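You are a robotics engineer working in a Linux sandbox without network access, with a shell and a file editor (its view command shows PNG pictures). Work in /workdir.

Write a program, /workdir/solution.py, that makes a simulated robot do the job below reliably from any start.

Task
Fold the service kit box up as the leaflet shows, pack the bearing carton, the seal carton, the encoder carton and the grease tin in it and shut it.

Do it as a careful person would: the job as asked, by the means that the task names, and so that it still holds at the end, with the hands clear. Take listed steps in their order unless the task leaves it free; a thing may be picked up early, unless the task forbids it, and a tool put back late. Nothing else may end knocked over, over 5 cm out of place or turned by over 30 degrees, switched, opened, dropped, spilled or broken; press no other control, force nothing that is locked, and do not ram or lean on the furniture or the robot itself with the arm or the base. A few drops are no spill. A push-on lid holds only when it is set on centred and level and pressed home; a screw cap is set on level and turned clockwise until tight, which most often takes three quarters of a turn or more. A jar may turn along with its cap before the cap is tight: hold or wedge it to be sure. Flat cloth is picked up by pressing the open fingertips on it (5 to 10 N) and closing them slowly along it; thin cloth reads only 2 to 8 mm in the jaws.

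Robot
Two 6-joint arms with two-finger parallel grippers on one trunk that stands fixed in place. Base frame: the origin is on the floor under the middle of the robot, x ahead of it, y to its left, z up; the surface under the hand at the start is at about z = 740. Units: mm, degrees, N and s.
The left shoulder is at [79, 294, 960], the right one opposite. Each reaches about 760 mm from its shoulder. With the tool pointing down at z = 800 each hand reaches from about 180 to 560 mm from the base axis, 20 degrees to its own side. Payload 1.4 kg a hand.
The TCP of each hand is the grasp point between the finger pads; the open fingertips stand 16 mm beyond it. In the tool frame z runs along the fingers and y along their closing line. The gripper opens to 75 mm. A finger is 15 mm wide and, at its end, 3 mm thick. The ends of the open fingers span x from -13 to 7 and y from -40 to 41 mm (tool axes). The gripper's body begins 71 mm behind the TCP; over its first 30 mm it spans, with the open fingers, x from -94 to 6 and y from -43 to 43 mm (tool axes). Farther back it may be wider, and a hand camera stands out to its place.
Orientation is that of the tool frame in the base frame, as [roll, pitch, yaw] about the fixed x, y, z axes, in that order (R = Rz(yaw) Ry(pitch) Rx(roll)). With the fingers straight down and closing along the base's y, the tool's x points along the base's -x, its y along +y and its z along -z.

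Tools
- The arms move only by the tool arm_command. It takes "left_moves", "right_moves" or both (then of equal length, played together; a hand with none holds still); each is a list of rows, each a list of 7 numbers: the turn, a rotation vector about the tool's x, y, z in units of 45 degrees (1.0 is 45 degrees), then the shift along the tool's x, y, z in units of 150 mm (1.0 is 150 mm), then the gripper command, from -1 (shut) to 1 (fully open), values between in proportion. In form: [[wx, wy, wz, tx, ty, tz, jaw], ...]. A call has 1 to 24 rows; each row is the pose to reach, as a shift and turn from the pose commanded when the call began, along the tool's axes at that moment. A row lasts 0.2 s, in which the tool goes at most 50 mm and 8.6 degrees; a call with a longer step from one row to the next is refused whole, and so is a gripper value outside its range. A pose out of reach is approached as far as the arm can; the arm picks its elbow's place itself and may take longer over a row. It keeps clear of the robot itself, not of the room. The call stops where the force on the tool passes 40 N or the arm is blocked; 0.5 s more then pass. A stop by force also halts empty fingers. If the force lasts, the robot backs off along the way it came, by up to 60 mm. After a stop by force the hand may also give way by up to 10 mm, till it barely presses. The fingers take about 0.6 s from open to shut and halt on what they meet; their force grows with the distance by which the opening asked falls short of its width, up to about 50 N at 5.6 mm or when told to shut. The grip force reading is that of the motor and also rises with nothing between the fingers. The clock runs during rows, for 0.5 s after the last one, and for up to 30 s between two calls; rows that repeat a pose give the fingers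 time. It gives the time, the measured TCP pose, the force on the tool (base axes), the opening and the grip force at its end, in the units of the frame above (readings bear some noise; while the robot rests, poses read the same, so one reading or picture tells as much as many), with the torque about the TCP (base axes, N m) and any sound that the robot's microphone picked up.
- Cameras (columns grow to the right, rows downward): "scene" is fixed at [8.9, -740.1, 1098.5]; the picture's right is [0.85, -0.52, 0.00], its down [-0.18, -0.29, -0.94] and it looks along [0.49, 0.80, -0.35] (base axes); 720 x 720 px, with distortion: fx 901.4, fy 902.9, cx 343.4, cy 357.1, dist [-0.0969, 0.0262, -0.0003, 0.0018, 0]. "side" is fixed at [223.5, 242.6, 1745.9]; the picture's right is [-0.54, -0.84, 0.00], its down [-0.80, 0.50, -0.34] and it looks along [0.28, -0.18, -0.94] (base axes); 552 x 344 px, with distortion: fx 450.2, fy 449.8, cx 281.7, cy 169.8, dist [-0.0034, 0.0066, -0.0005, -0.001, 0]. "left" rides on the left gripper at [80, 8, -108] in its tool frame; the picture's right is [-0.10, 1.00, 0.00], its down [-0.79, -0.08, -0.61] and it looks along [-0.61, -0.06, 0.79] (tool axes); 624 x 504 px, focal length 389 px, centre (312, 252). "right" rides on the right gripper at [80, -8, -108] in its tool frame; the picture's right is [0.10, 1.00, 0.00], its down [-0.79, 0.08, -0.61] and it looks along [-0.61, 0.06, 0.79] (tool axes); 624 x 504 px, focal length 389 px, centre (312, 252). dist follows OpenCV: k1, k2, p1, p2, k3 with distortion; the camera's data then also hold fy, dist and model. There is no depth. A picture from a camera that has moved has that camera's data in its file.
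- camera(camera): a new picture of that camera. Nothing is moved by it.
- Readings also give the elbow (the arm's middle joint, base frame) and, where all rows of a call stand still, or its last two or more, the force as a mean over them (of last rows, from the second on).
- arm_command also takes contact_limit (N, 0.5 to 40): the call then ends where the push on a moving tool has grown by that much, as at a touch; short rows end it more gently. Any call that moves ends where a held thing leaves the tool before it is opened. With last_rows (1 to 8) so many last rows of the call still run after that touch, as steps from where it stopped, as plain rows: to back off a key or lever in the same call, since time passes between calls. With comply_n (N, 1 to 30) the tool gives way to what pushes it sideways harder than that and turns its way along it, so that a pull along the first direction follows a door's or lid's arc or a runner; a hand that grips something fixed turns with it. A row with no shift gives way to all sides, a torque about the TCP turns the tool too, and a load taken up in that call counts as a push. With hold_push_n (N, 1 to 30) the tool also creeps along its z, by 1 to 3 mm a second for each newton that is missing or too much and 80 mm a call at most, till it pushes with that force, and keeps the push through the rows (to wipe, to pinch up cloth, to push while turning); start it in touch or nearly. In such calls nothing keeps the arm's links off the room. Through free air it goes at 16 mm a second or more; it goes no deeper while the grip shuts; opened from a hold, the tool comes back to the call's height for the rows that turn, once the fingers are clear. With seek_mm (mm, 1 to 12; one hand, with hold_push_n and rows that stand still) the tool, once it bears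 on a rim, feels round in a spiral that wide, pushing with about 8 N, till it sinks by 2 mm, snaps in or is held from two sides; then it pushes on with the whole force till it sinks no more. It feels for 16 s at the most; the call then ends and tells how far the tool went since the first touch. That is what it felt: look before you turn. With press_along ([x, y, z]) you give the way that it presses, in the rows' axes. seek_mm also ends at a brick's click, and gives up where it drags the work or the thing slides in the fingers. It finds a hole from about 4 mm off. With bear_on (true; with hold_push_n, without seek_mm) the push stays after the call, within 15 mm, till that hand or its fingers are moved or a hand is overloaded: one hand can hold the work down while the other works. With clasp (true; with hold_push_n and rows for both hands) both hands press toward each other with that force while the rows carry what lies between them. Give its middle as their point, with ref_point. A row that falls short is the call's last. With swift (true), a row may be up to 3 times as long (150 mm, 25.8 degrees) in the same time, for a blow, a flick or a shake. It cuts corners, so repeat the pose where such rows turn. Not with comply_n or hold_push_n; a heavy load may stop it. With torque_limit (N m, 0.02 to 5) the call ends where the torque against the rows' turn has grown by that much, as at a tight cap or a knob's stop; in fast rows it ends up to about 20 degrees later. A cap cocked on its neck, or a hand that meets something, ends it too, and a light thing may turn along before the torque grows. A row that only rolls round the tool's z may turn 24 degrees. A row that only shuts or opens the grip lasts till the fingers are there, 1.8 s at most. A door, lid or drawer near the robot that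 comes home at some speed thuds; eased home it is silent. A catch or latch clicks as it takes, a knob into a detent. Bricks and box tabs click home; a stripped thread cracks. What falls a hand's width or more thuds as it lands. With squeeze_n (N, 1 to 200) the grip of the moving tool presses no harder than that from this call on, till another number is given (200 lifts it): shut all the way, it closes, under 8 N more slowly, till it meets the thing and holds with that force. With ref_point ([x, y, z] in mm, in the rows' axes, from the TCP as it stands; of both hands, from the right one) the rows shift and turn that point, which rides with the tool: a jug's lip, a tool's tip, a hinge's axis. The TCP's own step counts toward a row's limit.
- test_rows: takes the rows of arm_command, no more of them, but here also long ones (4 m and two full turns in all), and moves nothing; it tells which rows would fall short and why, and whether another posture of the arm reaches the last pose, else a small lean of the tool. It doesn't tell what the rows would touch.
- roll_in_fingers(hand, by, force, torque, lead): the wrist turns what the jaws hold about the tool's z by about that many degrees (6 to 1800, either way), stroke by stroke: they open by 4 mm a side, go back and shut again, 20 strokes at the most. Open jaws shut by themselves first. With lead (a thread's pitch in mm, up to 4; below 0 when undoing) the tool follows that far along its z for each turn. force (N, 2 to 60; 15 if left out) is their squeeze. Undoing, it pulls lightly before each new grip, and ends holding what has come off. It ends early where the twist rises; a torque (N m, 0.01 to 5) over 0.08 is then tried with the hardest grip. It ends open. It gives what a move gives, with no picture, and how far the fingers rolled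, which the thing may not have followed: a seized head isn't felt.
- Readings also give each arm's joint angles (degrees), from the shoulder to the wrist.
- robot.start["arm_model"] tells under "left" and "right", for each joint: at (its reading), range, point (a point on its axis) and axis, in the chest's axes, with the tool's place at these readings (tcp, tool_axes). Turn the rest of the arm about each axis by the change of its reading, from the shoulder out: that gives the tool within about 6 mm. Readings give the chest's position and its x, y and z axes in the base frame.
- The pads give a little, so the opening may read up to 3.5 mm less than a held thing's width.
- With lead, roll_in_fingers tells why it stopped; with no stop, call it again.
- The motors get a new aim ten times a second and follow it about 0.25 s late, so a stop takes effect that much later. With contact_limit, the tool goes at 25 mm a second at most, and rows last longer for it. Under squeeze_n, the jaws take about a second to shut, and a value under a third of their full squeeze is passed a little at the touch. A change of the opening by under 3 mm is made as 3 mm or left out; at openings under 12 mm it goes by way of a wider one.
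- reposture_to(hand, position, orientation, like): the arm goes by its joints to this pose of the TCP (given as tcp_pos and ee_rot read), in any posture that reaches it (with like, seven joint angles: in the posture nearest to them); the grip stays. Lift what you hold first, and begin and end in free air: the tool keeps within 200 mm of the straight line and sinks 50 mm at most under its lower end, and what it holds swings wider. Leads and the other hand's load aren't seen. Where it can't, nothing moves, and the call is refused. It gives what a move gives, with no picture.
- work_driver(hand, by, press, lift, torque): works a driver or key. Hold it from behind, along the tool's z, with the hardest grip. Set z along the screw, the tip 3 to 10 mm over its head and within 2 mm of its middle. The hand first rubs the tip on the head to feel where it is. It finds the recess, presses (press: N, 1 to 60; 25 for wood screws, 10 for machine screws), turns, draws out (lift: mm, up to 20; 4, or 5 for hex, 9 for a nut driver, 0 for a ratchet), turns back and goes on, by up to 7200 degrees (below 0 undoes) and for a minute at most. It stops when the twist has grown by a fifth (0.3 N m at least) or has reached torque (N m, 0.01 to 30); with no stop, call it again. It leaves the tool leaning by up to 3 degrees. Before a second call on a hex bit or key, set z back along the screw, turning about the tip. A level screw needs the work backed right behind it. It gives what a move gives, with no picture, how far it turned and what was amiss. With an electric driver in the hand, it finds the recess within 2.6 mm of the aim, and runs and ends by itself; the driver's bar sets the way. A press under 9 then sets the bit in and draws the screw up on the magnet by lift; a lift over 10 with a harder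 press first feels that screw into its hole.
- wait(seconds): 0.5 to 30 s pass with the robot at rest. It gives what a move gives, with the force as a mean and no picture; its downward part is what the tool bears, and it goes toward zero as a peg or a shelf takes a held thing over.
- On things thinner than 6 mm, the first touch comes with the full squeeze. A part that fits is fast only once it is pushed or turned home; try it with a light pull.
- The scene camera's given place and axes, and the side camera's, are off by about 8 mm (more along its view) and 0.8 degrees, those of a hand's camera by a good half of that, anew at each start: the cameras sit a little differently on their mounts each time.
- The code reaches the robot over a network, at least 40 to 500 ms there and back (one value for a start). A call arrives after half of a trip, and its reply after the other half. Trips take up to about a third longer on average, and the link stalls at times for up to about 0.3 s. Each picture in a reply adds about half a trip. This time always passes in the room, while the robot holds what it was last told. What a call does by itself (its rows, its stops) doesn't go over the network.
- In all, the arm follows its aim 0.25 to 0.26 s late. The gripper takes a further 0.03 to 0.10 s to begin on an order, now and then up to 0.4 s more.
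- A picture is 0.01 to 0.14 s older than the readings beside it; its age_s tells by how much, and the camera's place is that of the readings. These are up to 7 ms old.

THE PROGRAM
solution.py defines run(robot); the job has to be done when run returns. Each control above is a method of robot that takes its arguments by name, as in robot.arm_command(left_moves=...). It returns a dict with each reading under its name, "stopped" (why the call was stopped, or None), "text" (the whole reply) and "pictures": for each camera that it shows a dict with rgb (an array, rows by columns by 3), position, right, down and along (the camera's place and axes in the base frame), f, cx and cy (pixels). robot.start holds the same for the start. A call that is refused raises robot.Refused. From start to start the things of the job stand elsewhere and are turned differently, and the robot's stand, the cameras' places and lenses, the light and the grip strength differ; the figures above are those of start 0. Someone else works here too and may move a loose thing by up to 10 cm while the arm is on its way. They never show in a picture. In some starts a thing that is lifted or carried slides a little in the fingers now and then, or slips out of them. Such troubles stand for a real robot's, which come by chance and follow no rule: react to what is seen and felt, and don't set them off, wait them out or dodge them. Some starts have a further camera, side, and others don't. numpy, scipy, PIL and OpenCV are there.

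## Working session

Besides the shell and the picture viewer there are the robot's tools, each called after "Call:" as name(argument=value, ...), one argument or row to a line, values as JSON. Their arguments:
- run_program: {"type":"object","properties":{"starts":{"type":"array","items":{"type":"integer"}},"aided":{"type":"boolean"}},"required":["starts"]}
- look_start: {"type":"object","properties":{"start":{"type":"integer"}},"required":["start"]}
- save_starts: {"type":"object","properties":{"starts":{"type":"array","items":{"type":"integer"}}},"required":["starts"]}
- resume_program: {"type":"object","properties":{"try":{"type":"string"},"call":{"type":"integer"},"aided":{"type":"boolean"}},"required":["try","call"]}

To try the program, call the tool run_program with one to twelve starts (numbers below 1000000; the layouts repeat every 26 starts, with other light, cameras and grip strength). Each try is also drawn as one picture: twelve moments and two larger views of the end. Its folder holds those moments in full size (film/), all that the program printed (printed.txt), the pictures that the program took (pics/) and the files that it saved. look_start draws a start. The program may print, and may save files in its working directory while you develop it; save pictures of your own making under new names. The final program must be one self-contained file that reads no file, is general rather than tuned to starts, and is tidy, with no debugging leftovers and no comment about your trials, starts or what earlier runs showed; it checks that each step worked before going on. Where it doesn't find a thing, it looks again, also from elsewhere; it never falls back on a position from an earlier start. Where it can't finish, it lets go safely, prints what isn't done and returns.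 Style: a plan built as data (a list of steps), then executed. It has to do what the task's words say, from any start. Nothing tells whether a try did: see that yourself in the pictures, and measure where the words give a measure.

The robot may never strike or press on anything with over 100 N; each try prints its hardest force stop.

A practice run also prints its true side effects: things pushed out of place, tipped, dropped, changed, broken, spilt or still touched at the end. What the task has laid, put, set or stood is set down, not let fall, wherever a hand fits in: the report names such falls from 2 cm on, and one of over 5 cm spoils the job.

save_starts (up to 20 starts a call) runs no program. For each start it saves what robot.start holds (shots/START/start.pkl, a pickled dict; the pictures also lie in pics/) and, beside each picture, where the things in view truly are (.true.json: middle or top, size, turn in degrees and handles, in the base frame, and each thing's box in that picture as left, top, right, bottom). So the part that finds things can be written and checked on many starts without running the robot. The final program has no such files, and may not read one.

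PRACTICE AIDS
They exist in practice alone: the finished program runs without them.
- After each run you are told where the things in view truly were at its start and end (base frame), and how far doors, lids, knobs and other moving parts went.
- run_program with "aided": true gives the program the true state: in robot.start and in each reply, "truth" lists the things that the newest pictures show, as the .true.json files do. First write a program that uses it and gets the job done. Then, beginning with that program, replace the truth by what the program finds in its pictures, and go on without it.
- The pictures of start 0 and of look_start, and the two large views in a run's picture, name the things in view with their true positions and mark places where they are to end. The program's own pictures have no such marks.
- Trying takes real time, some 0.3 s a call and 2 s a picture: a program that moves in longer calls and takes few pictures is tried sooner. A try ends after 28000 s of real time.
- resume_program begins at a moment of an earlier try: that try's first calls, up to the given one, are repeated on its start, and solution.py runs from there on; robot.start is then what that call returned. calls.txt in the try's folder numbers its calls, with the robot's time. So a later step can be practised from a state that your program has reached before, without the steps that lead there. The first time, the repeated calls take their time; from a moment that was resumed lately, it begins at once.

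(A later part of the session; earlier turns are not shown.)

View /workdir/tmp/all0.png

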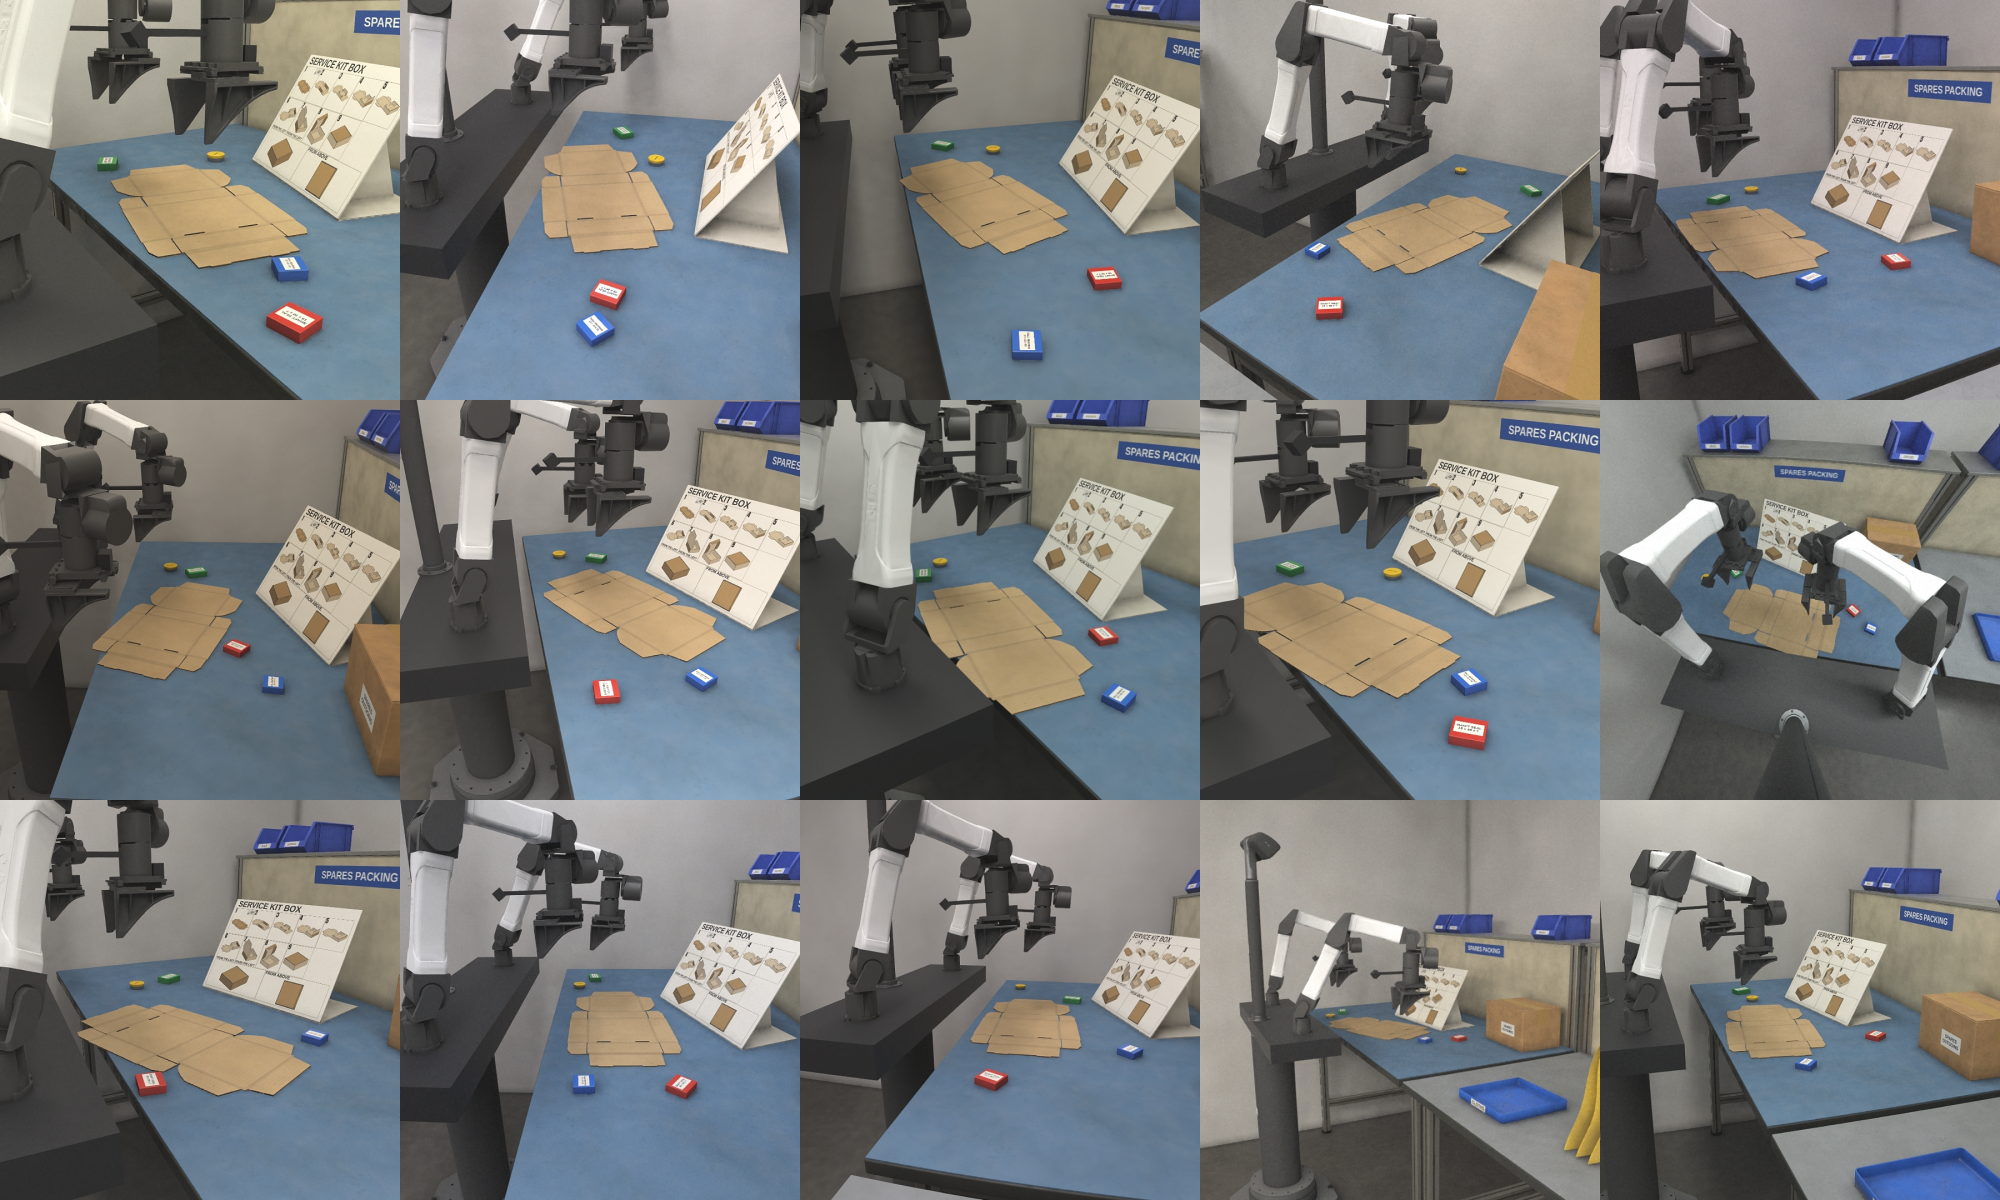

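View /workdir/tmp/all1.png

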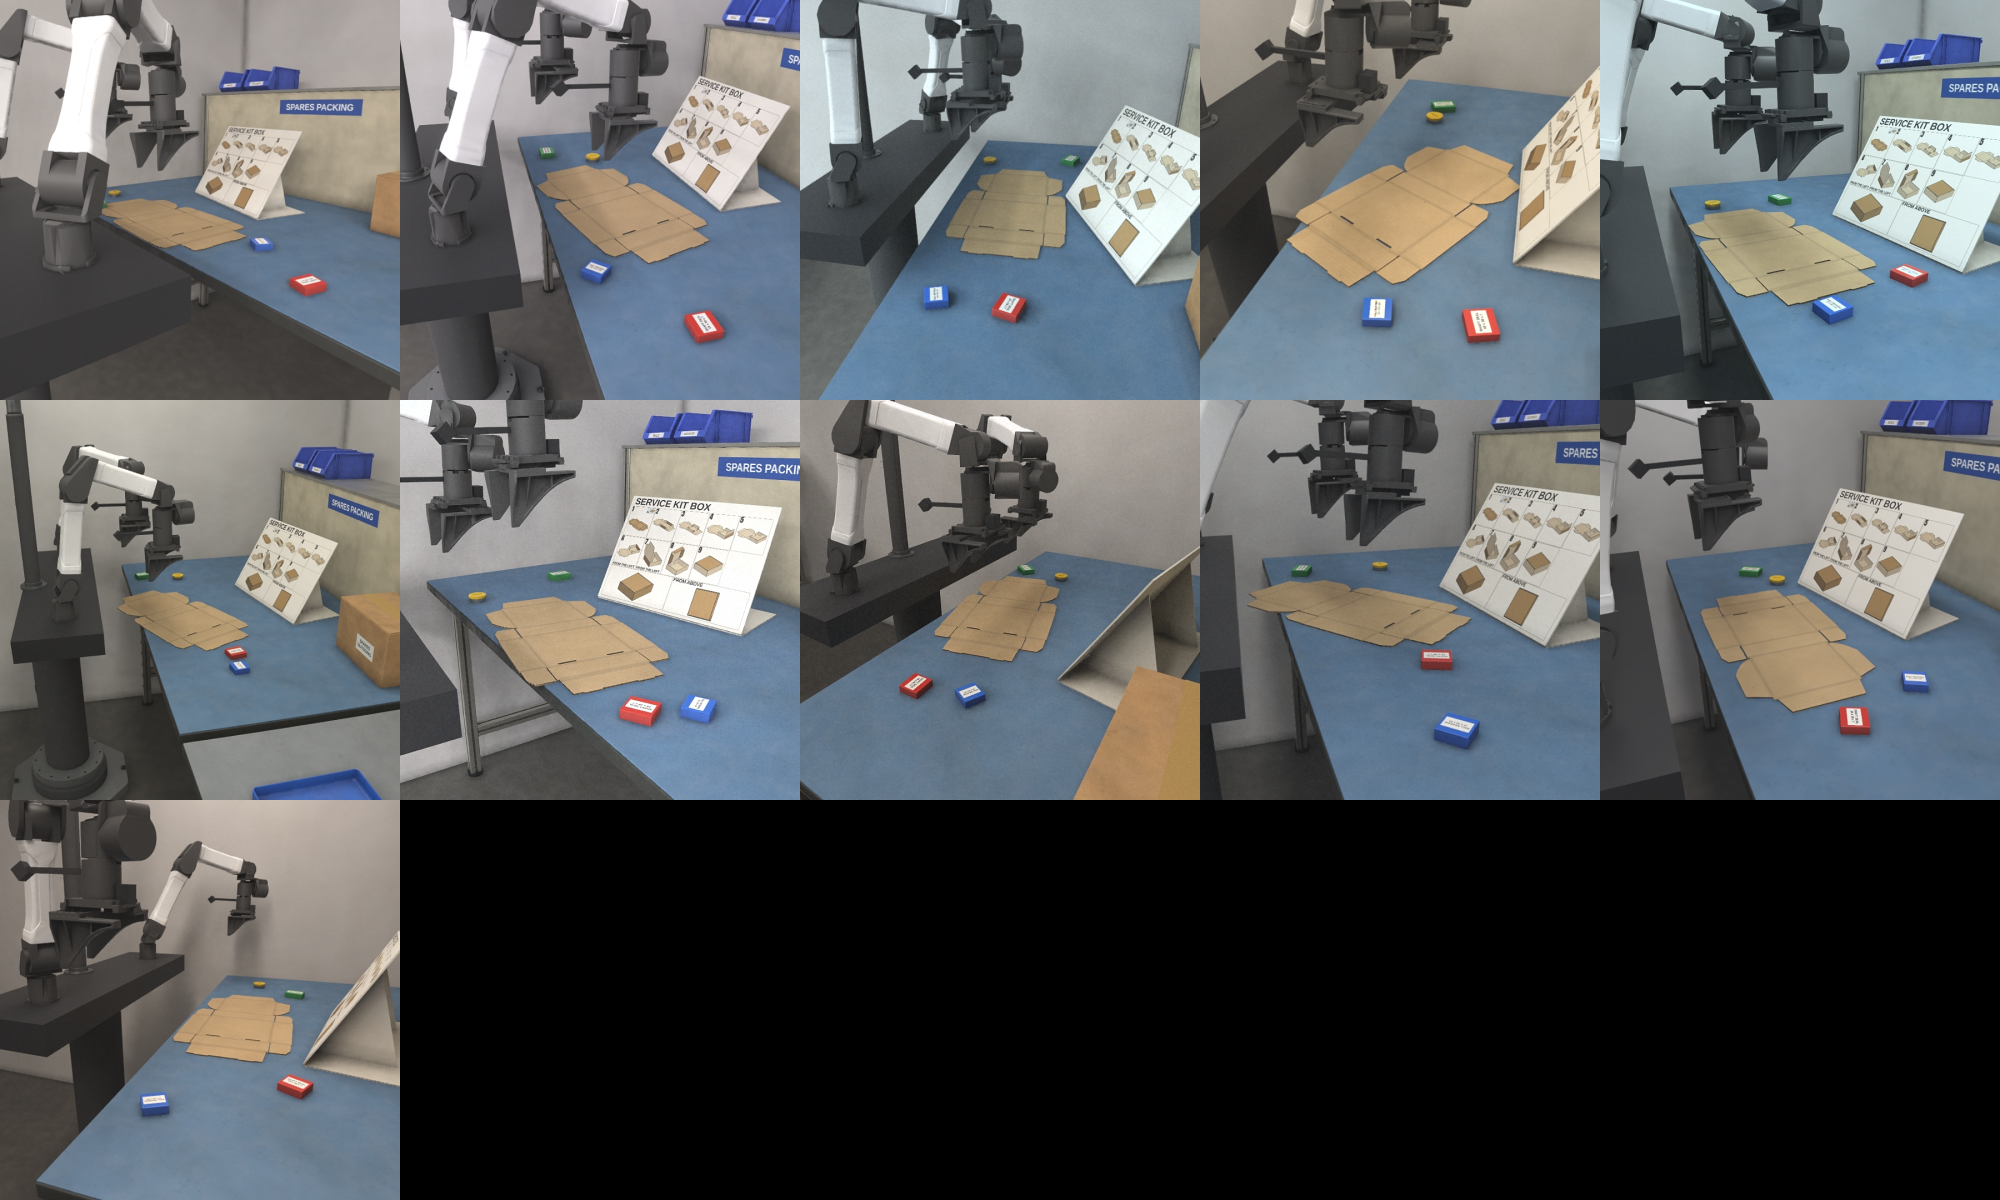

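```bash
cd /workdir; python3 -c "
import pickle,cv2,numpy as np
ims=[]
for i,(x0,y0,x1,y1) in [(21,(340,150,700,430)),(19,(400,190,720,500))]:
    s=pickle.load(open(f'/workdir/shots/{i}/start.pkl','rb'))
    im=s['pictures']['scene']['rgb'][y0:y1,x0:x1]
    cv2.imwrite(f'tmp/leaf{i}.png',cv2.resize(im,None,fx=4,fy=4,interpolation=cv2.INTER_CUBIC)[:,:,::-1])
"
python3 - <<'E'
import json,numpy as np
# blank-frame geometry averaged over all starts
from collections import defaultdict
A=defaultdict(list)
for i in range(26):
    T={}
    for c in ['scene','left','right','side']:
        for t in json.load(open(f'/workdir/shots/{i}/pics/000_{c}.true.json'))['things']: T[t['name']]=t
    b=T['service kit box']; c=np.array(b['centre']); y=np.radians(b['yaw'])
    if 'service kit box lid flap' in T and 'service kit box inner wall' in T:
        d=np.array(T['service kit box lid flap']['centre'])-np.array(T['service kit box inner wall']['centre']); y=np.arctan2(d[1],d[0])-np.pi/2
    R=np.array([[np.cos(y),-np.sin(y),0],[np.sin(y),np.cos(y),0],[0,0,1]])
    for n,t in T.items():
        if 'service' in n:
            for k in ['centre','pivot','top']:
                if k in t: A[n,k].append(R.T@(np.array(t[k])-c))
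            if 'handles' in t: A[n,'handle'].append(R.T@(np.array(t['handles'][0])-c))
            if 'axis' in t: A[n,'axis'].append(R.T@np.array(t['axis'])); A[n,'so'].append(t['shut_open']+[t['now']])
for k in sorted(A): print(k,len(A[k]),np.round(np.mean(A[k],0),1),np.round(np.std(A[k],0),1))
E
```

```text
('service kit box', 'centre') 26 [0. 0. 0.] [0. 0. 0.]
('service kit box back wall', 'axis') 24 [ 1. -0.  0.] [0. 0. 0.]
('service kit box back wall', 'centre') 24 [1.000e-01 1.082e+02 0.000e+00] [0.7 0.4 0. ]
('service kit box back wall', 'pivot') 24 [ 0.1 81.6  0. ] [0.6 0.4 0. ]
('service kit box back wall', 'so') 24 [90.  0.  0.] [0. 0. 0.]
('service kit box front wall', 'axis') 23 [-1.  0.  0.] [0. 0. 0.]
('service kit box front wall', 'centre') 23 [  -0.2 -108.3    0. ] [0.6 0.4 0. ]
('service kit box front wall', 'pivot') 23 [ -0.2 -81.7   0. ] [0.5 0.4 0. ]
('service kit box front wall', 'so') 23 [90.  0.  0.] [0. 0. 0.]
('service kit box inner wall', 'axis') 22 [-1.  0.  0.] [0. 0. 0.]
('service kit box inner wall', 'centre') 22 [  -0.3 -167.8    0. ] [0.7 0.4 0. ]
('service kit box inner wall', 'handle') 22 [  -0.3 -185.7    0. ] [0.7 0.4 0. ]
('service kit box inner wall', 'pivot') 22 [  -0.2 -141.5    0. ] [0.7 0.3 0. ]
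('service kit box inner wall', 'so') 22 [90.  0.  0.] [0. 0. 0.]
('service kit box inside', 'top') 26 [0.1 1.7 2. ] [0.4 0.5 0. ]
('service kit box left back ear', 'axis') 20 [ 1. -0.  0.] [0. 0. 0.]
('service kit box left back ear', 'centre') 20 [-118.   107.5    0. ] [0.6 0.6 0. ]
('service kit box left back ear', 'handle') 20 [-107.4  130.2    0. ] [0.7 0.6 0. ]
('service kit box left back ear', 'pivot') 20 [-118.7   78.3    0. ] [0.4 0.6 0. ]
('service kit box left back ear', 'so') 20 [90.  0.  0.] [0. 0. 0.]
('service kit box left front ear', 'axis') 23 [-1.  0.  0.] [0. 0. 0.]
('service kit box left front ear', 'centre') 23 [-118.1 -107.4    0. ] [0.6 0.6 0. ]
('service kit box left front ear', 'handle') 23 [-107.7 -130.1    0. ] [0.7 0.5 0. ]
('service kit box left front ear', 'pivot') 23 [-118.8  -78.1    0. ] [0.5 0.7 0. ]
('service kit box left front ear', 'so') 23 [90.  0.  0.] [0. 0. 0.]
('service kit box left lid wing', 'axis') 20 [0. 1. 0.] [0. 0. 0.]
('service kit box left lid wing', 'centre') 20 [-107.3  214.7    0. ] [1.  0.6 0. ]
('service kit box left lid wing', 'handle') 20 [-123.9  227.     0. ] [0.9 0.6 0. ]
('service kit box left lid wing', 'pivot') 20 [-86.9 211.3   0. ] [0.9 0.5 0. ]
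('service kit box left lid wing', 'so') 20 [90.  0.  0.] [0. 0. 0.]
('service kit box left side', 'axis') 20 [0. 1. 0.] [0. 0. 0.]
('service kit box left side', 'centre') 20 [-1.183e+02  1.000e-01  0.000e+00] [0.4 0.6 0. ]
('service kit box left side', 'pivot') 20 [-91.5   0.1   0. ] [0.5 0.5 0. ]
('service kit box left side', 'so') 20 [90.  0.  0.] [0. 0. 0.]
('service kit box lid', 'axis') 22 [ 1. -0.  0.] [0. 0. 0.]
('service kit box lid', 'centre') 22 [ -0.  211.3   0. ] [1.1 0.4 0. ]
('service kit box lid', 'pivot') 22 [ -0.  134.6   0. ] [0.7 0.4 0. ]
('service kit box lid', 'so') 22 [90.  0.  0.] [0. 0. 0.]
('service kit box lid flap', 'axis') 18 [1. 0. 0.] [0. 0. 0.]
('service kit box lid flap', 'centre') 18 [-2.000e-01  3.096e+02  0.000e+00] [0.8 0.5 0. ]
('service kit box lid flap', 'handle') 18 [-2.000e-01  3.245e+02  0.000e+00] [1.1 0.4 0. ]
('service kit box lid flap', 'pivot') 18 [-2.000e-01  2.874e+02  0.000e+00] [0.8 0.4 0. ]
('service kit box lid flap', 'so') 18 [90.  0.  0.] [0. 0. 0.]
('service kit box right back ear', 'axis') 11 [ 1. -0.  0.] [0. 0. 0.]
('service kit box right back ear', 'centre') 11 [118.1 107.4   0. ] [0.7 0.7 0. ]
('service kit box right back ear', 'handle') 11 [113.8 130.    0. ] [0.6 0.8 0. ]
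('service kit box right back ear', 'pivot') 11 [118.8  78.    0. ] [0.6 0.7 0. ]
('service kit box right back ear', 'so') 11 [90.  0.  0.] [0. 0. 0.]
('service kit box right front ear', 'axis') 10 [-1.  0.  0.] [0. 0. 0.]
('service kit box right front ear', 'centre') 10 [ 117.9 -107.9    0. ] [0.6 0.5 0. ]
('service kit box right front ear', 'handle') 10 [ 113.3 -130.5    0. ] [0.8 0.7 0. ]
('service kit box right front ear', 'pivot') 10 [118.6 -78.4   0. ] [0.6 0.7 0. ]
('service kit box right front ear', 'so') 10 [90.  0.  0.] [0. 0. 0.]
('service kit box right lid wing', 'axis') 13 [-0. -1.  0.] [0. 0. 0.]
('service kit box right lid wing', 'centre') 13 [107.7 214.7   0. ] [1.1 0.6 0. ]
('service kit box right lid wing', 'handle') 13 [124.2 227.    0. ] [1.3 0.7 0. ]
('service kit box right lid wing', 'pivot') 13 [ 87.2 211.3   0. ] [1.3 0.5 0. ]
('service kit box right lid wing', 'so') 13 [90.  0.  0.] [0. 0. 0.]
('service kit box right side', 'axis') 9 [-0. -1.  0.] [0. 0. 0.]
('service kit box right side', 'centre') 9 [118.   -0.3   0. ] [0.2 0.6 0. ]
('service kit box right side', 'pivot') 9 [91.5 -0.3  0. ] [0.4 0.6 0. ]
('service kit box right side', 'so') 9 [90.  0.  0.] [0. 0. 0.]
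('service kit box wall top', 'axis') 22 [-1.  0.  0.] [0. 0. 0.]
('service kit box wall top', 'centre') 22 [  -0.2 -138.2    0. ] [0.7 0.3 0. ]
('service kit box wall top', 'pivot') 22 [-1.000e-01 -1.346e+02  0.000e+00] [0.6 0.4 0. ]
('service kit box wall top', 'so') 22 [90.  0.  0.] [0. 0. 0.]
```

View /workdir/tmp/leaf21.png

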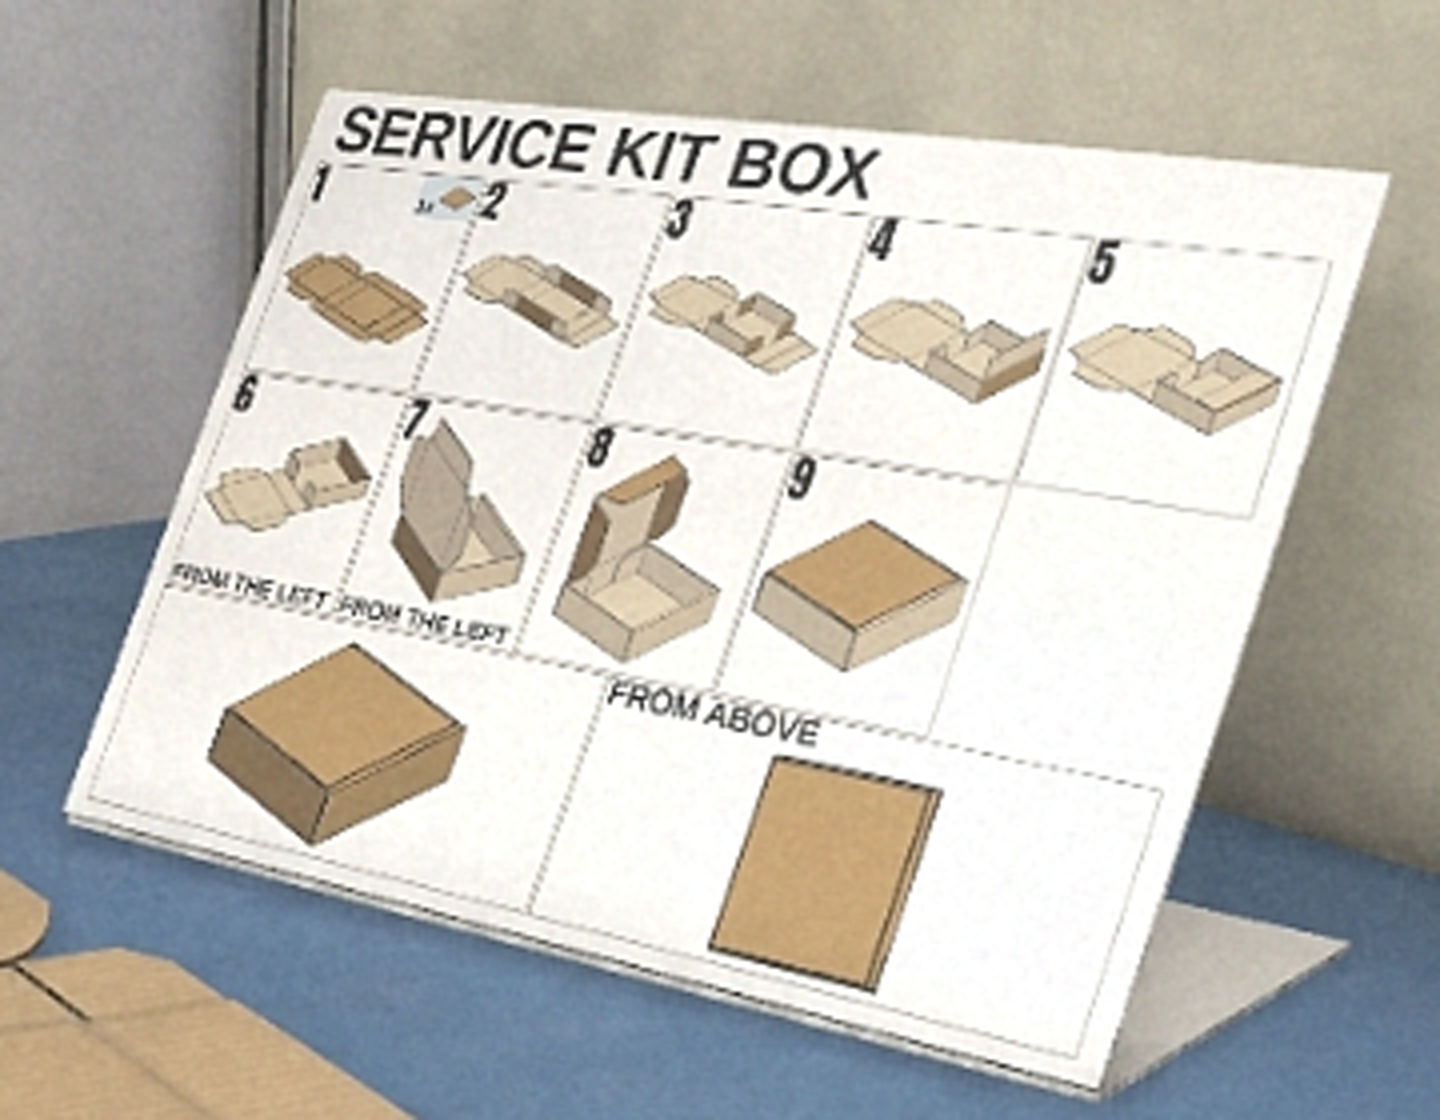

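```bash
cd /workdir; pip list 2>/dev/null | head -40; which gcc g++ cc; cat > solution.py <<'E'
import time, pickle
import numpy as np
def run(robot):
    t=time.time()
    r=robot.arm_command(right_moves=[[0,0,0,0,0,0.2,1],[0,0,0,0,0,0.4,1]])
    print(r['text']); print({k:(v if k not in('pictures','truth','text') else list(v) if k=='pictures' else len(v)) for k,v in r.items()}, time.time()-t)
    t=time.time()
    r=robot.camera(camera='right')
    print(r['text']); print(list(r), time.time()-t)
    print(r.get('truth'))
    r=robot.wait(seconds=1)
    print(r['text'])
    r=robot.test_rows(right_moves=[[0,0,0,-3,0,0.2,1],[0,0,0,0,0,0.4,1]])
    print(r)
    r=robot.arm_command(right_moves=[[0,0,0,0,0,0.1*k,-1] for k in range(1,13)],contact_limit=6)
    print(r['text'])
    r=robot.arm_command(right_moves=[[0,0,0,0,0,0,-1]])
    print(r['text'])
    r=robot.arm_command(right_moves=[[0,0,0,0,0,0,-1]]*5,hold_push_n=10,bear_on=True)
    print(r['text'])
    r=robot.arm_command(right_moves=[[0,0,0,0,0,-0.2,-1]]*2)
    print(r['text'])
    print([a for a in dir(robot) if not a.startswith('_')])
E
```

```text
which: no gcc in (/usr/local/sbin:/usr/local/bin:/usr/sbin:/usr/bin:/sbin:/bin)
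which: no g++ in (/usr/local/sbin:/usr/local/bin:/usr/sbin:/usr/bin:/sbin:/bin)
which: no cc in (/usr/local/sbin:/usr/local/bin:/usr/sbin:/usr/bin:/sbin:/bin)
```

Call:
run_program(
  starts=[0],
  aided=true,
)

```text
start 0: the program ran to its end; ended at 14 s after 8 calls; force stops 0; side effects: none; picture: runs/003_start0/film.png
truly, at the start (base frame, mm): service kit box middle [486.0, -14.0, 741.0], turned -12.0 degrees; bearing carton middle [465.0, -266.0, 748.0], turned -118.0 degrees; service kit box inside top [486.0, -12.0, 743.0], turned -12.0 degrees; seal carton middle [378.0, -371.0, 748.0], turned 101.0 degrees; encoder carton middle [453.0, 384.0, 749.0], turned -117.0 degrees; grease tin middle [716.0, 294.0, 749.0], turned -147.0 degrees; service kit box left lid wing middle [427.0, 219.0, 741.0], turned to 0.0 degrees (shut 90.0, open 0.0); service kit box left front ear middle [347.0, -94.0, 741.0], turned to -0.0 degrees (shut 90.0, open 0.0); service kit box left back ear middle [393.0, 116.0, 741.0], turned to 0.0 degrees (shut 90.0, open 0.0); service kit box inner wall middle [450.0, -178.0, 741.0], turned to -0.0 degrees (shut 90.0, open 0.0); service kit box wall top middle [456.0, -149.0, 741.0], turned to -0.0 degrees (shut 90.0, open 0.0); service kit box front wall middle [463.0, -120.0, 741.0], turned to -0.0 degrees (shut 90.0, open 0.0); service kit box lid middle [531.0, 193.0, 741.0], turned to 0.0 degrees (shut 90.0, open 0.0); service kit box back wall middle [509.0, 92.0, 741.0], turned to -0.0 degrees (shut 90.0, open 0.0); service kit box left side middle [370.0, 11.0, 741.0], turned to 0.0 degrees (shut 90.0, open 0.0); service kit box lid flap middle [552.0, 289.0, 741.0], turned to 0.0 degrees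 (shut 90.0, open 0.0)
truly, at the end (base frame, mm): service kit box middle [486.0, -14.0, 742.0], turned -12.0 degrees; bearing carton middle [465.0, -266.0, 748.0], turned -118.0 degrees; service kit box inside top [486.0, -12.0, 743.0], turned -12.0 degrees; seal carton middle [378.0, -371.0, 748.0], turned 101.0 degrees; encoder carton middle [453.0, 384.0, 749.0], turned -117.0 degrees; grease tin middle [716.0, 294.0, 749.0], turned -147.0 degrees; service kit box left front ear middle [347.0, -94.0, 742.0], turned to 0.0 degrees (shut 90.0, open 0.0); service kit box inner wall middle [450.0, -178.0, 742.0], turned to 0.0 degrees (shut 90.0, open 0.0); service kit box wall top middle [456.0, -149.0, 742.0], turned to -0.0 degrees (shut 90.0, open 0.0); service kit box front wall middle [463.0, -120.0, 742.0], turned to -0.0 degrees (shut 90.0, open 0.0); service kit box left side middle [370.0, 11.0, 742.0], turned to 0.0 degrees (shut 90.0, open 0.0); service kit box left lid wing middle [427.0, 219.0, 741.0], turned to 0.0 degrees (shut 90.0, open 0.0); service kit box left back ear middle [393.0, 116.0, 742.0], turned to 0.0 degrees (shut 90.0, open 0.0); service kit box right front ear middle [578.0, -144.0, 742.0], turned to -0.0 degrees (shut 90.0, open 0.0); service kit box lid middle [531.0, 193.0, 741.0], turned to 0.0 degrees (shut 90.0, open 0.0); service kit box back wall middle [509.0, 92.0, 741.0], turned to 0.0 degrees (shut 90.0, open 0.0)
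truly, parts that move: service kit box left lid wing turns from 90 (shut) to 0 (open) degrees: 0 at the start, 0 to 0 on the way, 0 at the end; service kit box left front ear turns from 90 (shut) to 0 (open) degrees: -0 at the start, -0 to -0 on the way, 0 at the end; service kit box left back ear turns from 90 (shut) to 0 (open) degrees: 0 at the start, 0 to 0 on the way, 0 at the end; service kit box inner wall turns from 90 (shut) to 0 (open) degrees: -0 at the start, -0 to -0 on the way, 0 at the end; service kit box wall top turns from 90 (shut) to 0 (open) degrees: -0 at the start, -0 to -0 on the way, -0 at the end; service kit box front wall turns from 90 (shut) to 0 (open) degrees: -0 at the start, -0 to -0 on the way, -0 at the end; service kit box lid turns from 90 (shut) to 0 (open) degrees: 0 at the start, 0 to 0 on the way, 0 at the end; service kit box back wall turns from 90 (shut) to 0 (open) degrees: -0 at the start, -0 to -0 on the way, 0 at the end
 row's line, as far along as the tool got
time: 10.7
left_tcp_pos: [378.4, 192.6, 951.3]
left_ee_rot: [179.9, 0.2, -179.9]
left_ft_force: [0.4, -1.1, -0.3]
left_mean force: [0.08, -0.02, 0.08]
left_wrist_torque: [0.02, 0.01, 0.03]
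left_grip_width: 74.9
left_finger_force: 0.0
left_joint angles: [16.6, 23.5, 0.0, 82.5, 73.8, 90.2, 16.7]
left_elbow: [179.8, 264.0, 1202.0]
right_tcp_pos: [356.3, -167.8, 758.7]
right_ee_rot: [179.6, 0.0, -180.0]
right_ft_force: [-1.7, -1.2, 0.8]
right_mean force: [1.33, 0.22, -0.06]
right_wrist_torque: [-0.03, 0.06, 0.02]
right_grip_width: 0.0
right_finger_force: 37.7
right_joint angles: [21.1, 37.1, 0.0, 109.4, 33.3, 89.7, 21.1]
right_elbow: [227.0, -235.1, 1170.2]
right joints allow a turn about the tool's z of: [100.0, -140.0]
chest position: [0.0, 0.1, 959.9]
chest axes: [[1.0, 0.0, 0.0], [0.0, 1.0, 0.0], [0.0, 0.0, 1.0]]
time: 12.4
left_tcp_pos: [378.1, 191.9, 951.5]
left_ee_rot: [179.9, 0.2, -180.0]
left_ft_force: [-0.4, -0.3, -0.4]
left_mean force: [-0.13, 0.08, -0.08]
left_wrist_torque: [0.0, -0.02, 0.01]
left_grip_width: 74.9
left_finger_force: 0.0
left_joint angles: [16.7, 23.5, 0.0, 82.5, 73.8, 90.2, 16.7]
left_elbow: [179.8, 264.0, 1202.0]
right_tcp_pos: [357.1, -168.4, 757.0]
right_ee_rot: [179.6, 0.1, 179.9]
right_ft_force: [-1.8, -2.5, 9.0]
right_mean force: [-1.88, -0.92, 7.42]
right_still pressing with: 10
right_wrist_torque: [-0.02, -0.05, 0.0]
right_grip_width: 0.0
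right_finger_force: 37.1
right_joint angles: [20.9, 37.4, 0.0, 109.4, 32.9, 89.7, 21.0]
right_elbow: [228.0, -235.9, 1169.8]
right joints allow a turn about the tool's z of: [100.0, -140.0]
chest position: [-0.1, 0.1, 959.9]
chest axes: [[1.0, 0.0, 0.0001], [0.0, 1.0, 0.0], [-0.0001, 0.0, 1.0]]
time: 13.5
left_tcp_pos: [378.1, 191.9, 951.5]
left_ee_rot: [179.9, 0.2, -180.0]
left_ft_force: [0.3, 0.4, 0.0]
left_wrist_torque: [0.03, 0.04, 0.02]
left_grip_width: 74.9
left_finger_force: 0.2
left_joint angles: [16.7, 23.5, 0.0, 82.5, 73.8, 90.2, 16.7]
left_elbow: [179.8, 264.0, 1202.0]
right_tcp_pos: [352.5, -170.2, 766.4]
right_ee_rot: [180.0, -1.0, 179.9]
right_ft_force: [0.2, 0.3, -1.7]
right_wrist_torque: [0.01, -0.02, 0.01]
right_grip_width: 0.0
right_finger_force: 37.4
right_joint angles: [20.9, 36.2, 0.0, 109.1, 35.7, 89.7, 21.0]
right_elbow: [224.1, -236.9, 1173.0]
right joints allow a turn about the tool's z of: [100.0, -140.0]
chest position: [0.0, 0.1, 959.9]
chest axes: [[1.0, 0.0, 0.0], [0.0, 1.0, 0.0], [0.0, 0.0, 1.0]]
['Refused', 'start']
```

```bash
cd /workdir; ls -R runs/003_start0; cat runs/003_start0/calls.txt; cut -c1-1500 runs/003_start0/printed.txt | grep -v '^left_' | head -120; python3 -c "
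import pkgutil; print(sorted(m.name for m in pkgutil.iter_modules() if 'site-packages' in str(m.module_finder)))"
```

```text
runs/003_start0:
calls.txt
film
film.png
pics
printed.txt
solution.py

runs/003_start0/film:
00_0s.png
01_0s.png
02_0s.png
03_10s.png
04_10s.png
05_10s.png
06_10s.png
07_10s.png
08_10s.png
09_14s.png
10_14s.png
11_14s.png

runs/003_start0/pics:
000_left.json
000_left.png
000_right.json
000_right.png
000_scene.json
000_scene.png
000_side.json
000_side.png
002_right.json
002_right.png
1 1.1 s arm_command
2 1.2 s camera
3 3.0 s wait
4 3.3 s test_rows
5 9.8 s arm_command
6 10.7 s arm_command
7 12.4 s arm_command
8 13.5 s arm_command
time: 1.1
right_tcp_pos: [358.3, -169.7, 891.8]
right_ee_rot: [179.5, 0.2, 179.7]
right_ft_force: [0.8, 0.4, 2.6]
right_wrist_torque: [-0.04, 0.05, 0.0]
right_grip_width: 74.9
right_finger_force: 0.1
right_joint angles: [20.7, 22.9, 0.0, 97.2, 59.5, 89.6, 20.9]
right_elbow: [174.9, -256.9, 1203.1]
right joints allow a turn about the tool's z of: [100.0, -140.0]
chest position: [0.0, 0.1, 959.9]
chest axes: [[1.0, 0.0, 0.0], [0.0, 1.0, 0.0], [0.0, 0.0, 1.0]]
{'stopped': None, 'text': 740, 'time': 1.1, 'left_tcp_pos': [378.3, 191.8, 951.7], 'left_ee_rot': [179.9, 0.2, 180.0], 'left_ft_force': [0.6, 0.0, 1.0], 'left_wrist_torque': [0.0, 0.01, -0.01], 'left_grip_width': 74.9, 'left_finger_force': 0.1, 'left_joint angles': [16.7, 23.5, 0.0, 82.5, 73.8, 90.2, 16.7], 'left_elbow': [179.8, 264.0, 1202.0], 'right_tcp_pos': [358.3, -169.7, 891.8], 'right_ee_rot': [179.5, 0.2, 179.7], 'right_ft_force': [0.8, 0.4, 2.6], 'right_wrist_torque': [-0.04, 0.05, 0.0], 'right_grip_width': 74.9, 'right_finger_force': 0.1, 'right_joint angles': [20.7, 22.9, 0.0, 97.2, 59.5, 89.6, 20.9], 'right_elbow': [174.9, -256.9, 1203.1], "right joints allow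 a turn about the tool's z of": [100.0, -140.0], 'chest position': [0.0, 0.1, 959.9], 'chest axes': [[1.0, 0.0, 0.0], [0.0, 1.0, 0.0], [0.0, 0.0, 1.0]], 'truth': 16, 'pictures': []} 0.31053709983825684
taken
['stopped', 'text', 'taken', 'truth', 'pictures'] 0.4817819595336914
[{'name': 'service kit box', 'centre': [486.0, -14.0, 741.0], 'size': [183.0, 163.0, 3.0], 'yaw': -12.0, 'tilt': 0, 'foot_top_z': [740.0, 743.0]}, {'name': 'bearing carton', 'centre': [465.0, -266.0, 748.0], 'size': [44.0, 44.0, 17.0], 'yaw': -118.0, 'tilt': 0, 'foot_top_z': [740.0, 757.0]}, {'name': 'service kit box inside', 'top': [486.0, -12.0, 743.0], 'size': [156.0, 126.0], 'yaw': -12.0}, {'name': 'seal carton', 'centre': [378.0, -371.0, 748.0], 'size': [50.0, 46.0, 16.0], 'yaw': 101.0, 'tilt': 0, 'foot_top_z': [740.0, 756.0]}, {'name': 'encoder carton', 'centre': [453.0, 384.0, 749.0], 'size': [62.0, 46.0, 19.0], 'yaw': -117.0, 'tilt': 0, 'foot_top_z': [740.0, 759.0]}, {'name': 'grease tin', 'centre': [716.0, 294.0, 749.0], 'size': [46.0, 46.0, 18.0], 'yaw': -147.0, 'tilt': 0, 'foot_top_z': [740.0, 758.0]}, {'name': 'service kit box left front ear', 'centre': [347.0, -94.0, 741.0], 'handles': [[353.0, -118.0, 741.0]], 'moves': 'turns', 'axis': [-0.98, 0.21, 0.0], 'pivot': [353.0, -65.0, 741.0], 'now': -0.0, 'shut_open': [90.0, 0.0]}, {'name': 'service kit box inner wall', 'centre': [450.0, -178.0, 741.0], 'handles': [[446.0, -195.0, 741.0]], 'moves': 'turns', 'axis': [-0.98, 0.21, 0.0], 'pivot': [456.0, -152.0, 741.0], 'now': -0.0, 'shut_open': [90.0, 0.0]}, {'name': 'service kit box wall top', 'centre': [456.0, -149.0, 741.0], 'moves': 'turns', 'axis': [-0.98, 0.21, 0.0], 'pivot': [457.0, -145.0, 741.0], 'now': -0.0, 'shut_open': [90.0, 0.0]}, {'name': 'service kit box
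time: 3.0
right_tcp_pos: [357.8, -169.5, 891.8]
right_ee_rot: [179.5, 0.2, 179.8]
right_ft_force: [0.4, -0.9, -0.5]
right_mean force: [0.15, 0.22, 0.55]
right_wrist_torque: [-0.06, -0.02, -0.02]
right_grip_width: 74.9
right_finger_force: 0.0
right_joint angles: [20.7, 22.8, 0.0, 97.3, 59.6, 89.6, 20.9]
right_elbow: [174.9, -256.9, 1203.1]
chest position: [0.0, 0.1, 959.9]
chest axes: [[1.0, 0.0, 0.0], [0.0, 1.0, 0.0], [0.0, 0.0, 1.0]]
{'stopped': None, 'text': 'right hand would fall short: row 1, 2 (row 1: joint 4 at its end (1 is at the shoulder); short by 299.0 mm and 0.0 degrees; another posture of the arm reaches the last pose)', 'right hand would fall short': 'row 1, 2 (row 1: joint 4 at its end (1 is at the shoulder); short by 299.0 mm and 0.0 degrees; another posture of the arm reaches the last pose)', 'truth': [{'name': 'service kit box', 'centre': [486.0, -14.0, 741.0], 'size': [183.0, 163.0, 3.0], 'yaw': -12.0, 'tilt': 0, 'foot_top_z': [740.0, 743.0]}, {'name': 'bearing carton', 'centre': [465.0, -266.0, 748.0], 'size': [44.0, 44.0, 17.0], 'yaw': -118.0, 'tilt': 0, 'foot_top_z': [740.0, 757.0]}, {'name': 'service kit box inside', 'top': [486.0, -12.0, 743.0], 'size': [156.0, 126.0], 'yaw': -12.0}, {'name': 'seal carton', 'centre': [378.0, -371.0, 748.0], 'size': [50.0, 46.0, 16.0], 'yaw': 101.0, 'tilt': 0, 'foot_top_z': [740.0, 756.0]}, {'name': 'encoder carton', 'centre': [453.0, 384.0, 749.0], 'size': [62.0, 46.0, 19.0], 'yaw': -117.0, 'tilt': 0, 'foot_top_z': [740.0, 759.0]}, {'name': 'grease tin', 'centre': [716.0, 294.0, 749.0], 'size': [46.0, 46.0, 18.0], 'yaw': -147.0, 'tilt': 0, 'foot_top_z': [740.0, 758.0]}, {'name': 'service kit box left front ear', 'centre': [347.0, -94.0, 741.0], 'handles': [[353.0, -118.0, 741.0]], 'moves': 'turns', 'axis': [-0.98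, 0.21, 0.0], 'pivot': [353.0, -65.0, 741.0], 'now': -0.0, 'shut_open': [90.0, 0.0]}, {'name': 'service kit box inner wall', 'centre': [450
time: 9.8
right_tcp_pos: [358.3, -168.4, 759.4]
right_ee_rot: [179.6, 0.3, 179.8]
right_ft_force: [3.6, 0.5, -0.9]
right_wrist_torque: [0.02, 0.04, -0.04]
right_grip_width: 0.0
right_finger_force: 37.4
right_joint angles: [20.9, 37.1, 0.0, 109.2, 33.3, 89.7, 21.0]
right_elbow: [227.1, -236.0, 1171.0]
right joints allow a turn about the tool's z of: [100.0, -140.0]
chest position: [0.0, 0.1, 959.9]
chest axes: [[1.0, 0.0, 0.0], [0.0, 1.0, 0.0], [0.0, 0.0, 1.0]]
stopped in row 10 (right hand): the force on the tool changed by as much as was asked; the commanded pose now lies on the row's line, as far along as the tool got
time: 10.7
right_tcp_pos: [356.3, -167.8, 758.7]
right_ee_rot: [179.6, 0.0, -180.0]
right_ft_force: [-1.7, -1.2, 0.8]
right_mean force: [1.33, 0.22, -0.06]
right_wrist_torque: [-0.03, 0.06, 0.02]
right_grip_width: 0.0
right_finger_force: 37.7
right_joint angles: [21.1, 37.1, 0.0, 109.4, 33.3, 89.7, 21.1]
right_elbow: [227.0, -235.1, 1170.2]
right joints allow a turn about the tool's z of: [100.0, -140.0]
chest position: [0.0, 0.1, 959.9]
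chest axes: [[1.0, 0.0, 0.0], [0.0, 1.0, 0.0], [0.0, 0.0, 1.0]]
time: 12.4
right_tcp_pos: [357.1, -168.4, 757.0]
right_ee_rot: [179.6, 0.1, 179.9]
right_ft_force: [-1.8, -2.5, 9.0]
right_mean force: [-1.88, -0.92, 7.42]
right_still pressing with: 10
right_wrist_torque: [-0.02, -0.05, 0.0]
right_grip_width: 0.0
right_finger_force: 37.1
right_joint angles: [20.9, 37.4, 0.0, 109.4, 32.9, 89.7, 21.0]
right_elbow: [228.0, -235.9, 1169.8]
right joints allow a turn about the tool's z of: [100.0, -140.0]
chest position: [-0.1, 0.1, 959.9]
chest axes: [[1.0, 0.0, 0.0001], [0.0, 1.0, 0.0], [-0.0001, 0.0, 1.0]]
time: 13.5
right_tcp_pos: [352.5, -170.2, 766.4]
right_ee_rot: [180.0, -1.0, 179.9]
right_ft_force: [0.2, 0.3, -1.7]
right_wrist_torque: [0.01, -0.02, 0.01]
right_grip_width: 0.0
right_finger_force: 37.4
right_joint angles: [20.9, 36.2, 0.0, 109.1, 35.7, 89.7, 21.0]
right_elbow: [224.1, -236.9, 1173.0]
right joints allow a turn about the tool's z of: [100.0, -140.0]
chest position: [0.0, 0.1, 959.9]
chest axes: [[1.0, 0.0, 0.0], [0.0, 1.0, 0.0], [0.0, 0.0, 1.0]]
['Refused', 'start']
['OpenGL', 'PIL', 'absl', 'etils', 'fsspec', 'glfw', 'importlib_resources', 'mujoco', 'numpy', 'scipy', 'typing_extensions', 'zipp']
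```

View /workdir/runs/003_start0/film.png

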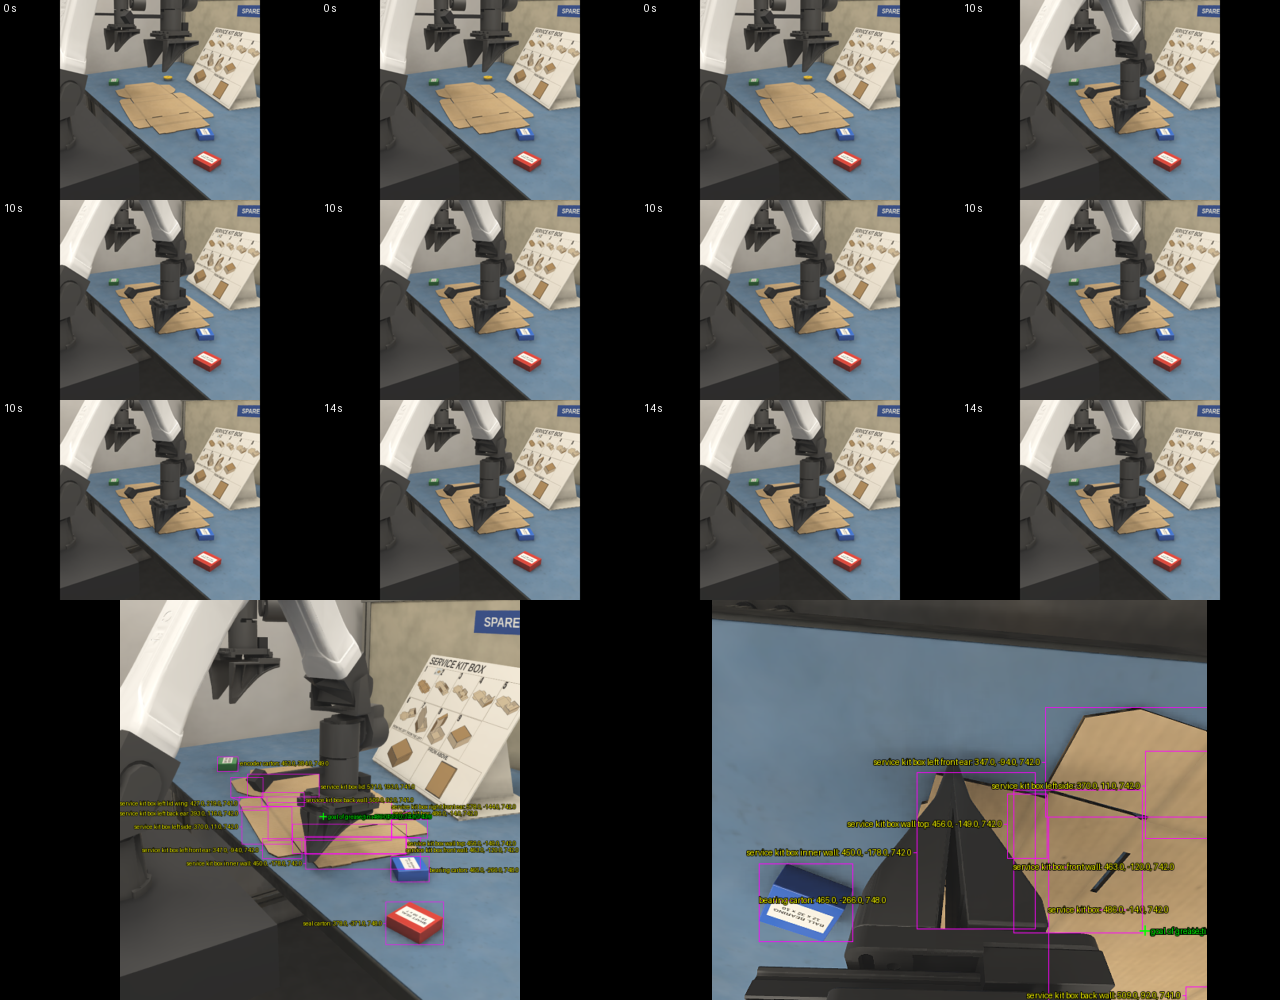

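```bash
cd /workdir; mkdir -p dev; cat > dev/util.py <<'E'
import json,pickle,numpy as np,cv2
def load(i): return pickle.load(open(f'/workdir/shots/{i}/start.pkl','rb'))
def truth(i):
    T={}
    for c in ['scene','left','right','side']:
        try:
            for t in json.load(open(f'/workdir/shots/{i}/pics/000_{c}.true.json'))['things']: T[t['name']]=t
        except FileNotFoundError: pass
    return T
def true_pose(i):
    T=truth(i); b=T['service kit box']; c=np.array(b['centre'],float); y=np.radians(b['yaw'])
    if 'service kit box lid flap' in T and 'service kit box inner wall' in T:
        d=np.array(T['service kit box lid flap']['centre'])-np.array(T['service kit box inner wall']['centre']); y=np.arctan2(d[1],d[0])-np.pi/2
    return c,y
def proj(p,P):
    P=np.asarray(P,float); d=P-np.array(p['position'])
    z=d@np.array(p['along']); x=d@np.array(p['right'])/z; y=d@np.array(p['down'])/z
    if 'dist' in p:
        k1,k2,p1,p2,k3=p['dist']; r2=x*x+y*y; s=1+k1*r2+k2*r2**2+k3*r2**3
        x,y=x*s+2*p1*x*y+p2*(r2+2*x*x), y*s+p1*(r2+2*y*y)+2*p2*x*y
    return np.stack([p['f']*x+p['cx'],p.get('fy',p['f'])*y+p['cy']],-1)
def loadpic(path):
    p=json.load(open(path.replace('.png','.json'))); p['rgb']=cv2.imread(path)[:,:,::-1].copy()
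    for k in ('position','right','down','along'): p[k]=np.array(p[k])
    return p
def save(name,rgb): cv2.imwrite('/workdir/tmp/'+name+'.png',np.ascontiguousarray(rgb[:,:,::-1]) if rgb.ndim==3 else rgb)
E
python3 - <<'E'
import sys; sys.path.insert(0,'/workdir/dev')
from util import *
out=[]
for i,cam in [(18,'scene'),(11,'left'),(24,'right')]:
    s=load(i); c,y=true_pose(i); p=s['pictures'][cam]
    S=2.0
    V,U=np.meshgrid(np.arange(-240,380,1/S),np.arange(-180,180,1/S))
    P=np.stack([c[0]+np.cos(y)*U-np.sin(y)*V,c[1]+np.sin(y)*U+np.cos(y)*V,743+0*U],-1)
    q=proj(p,P).astype(np.float32)
    im=cv2.remap(p['rgb'],q[...,0],q[...,1],cv2.INTER_CUBIC)
    out.append(im)
save('rect',np.vstack(out))
E
```

```text
(no output)
```

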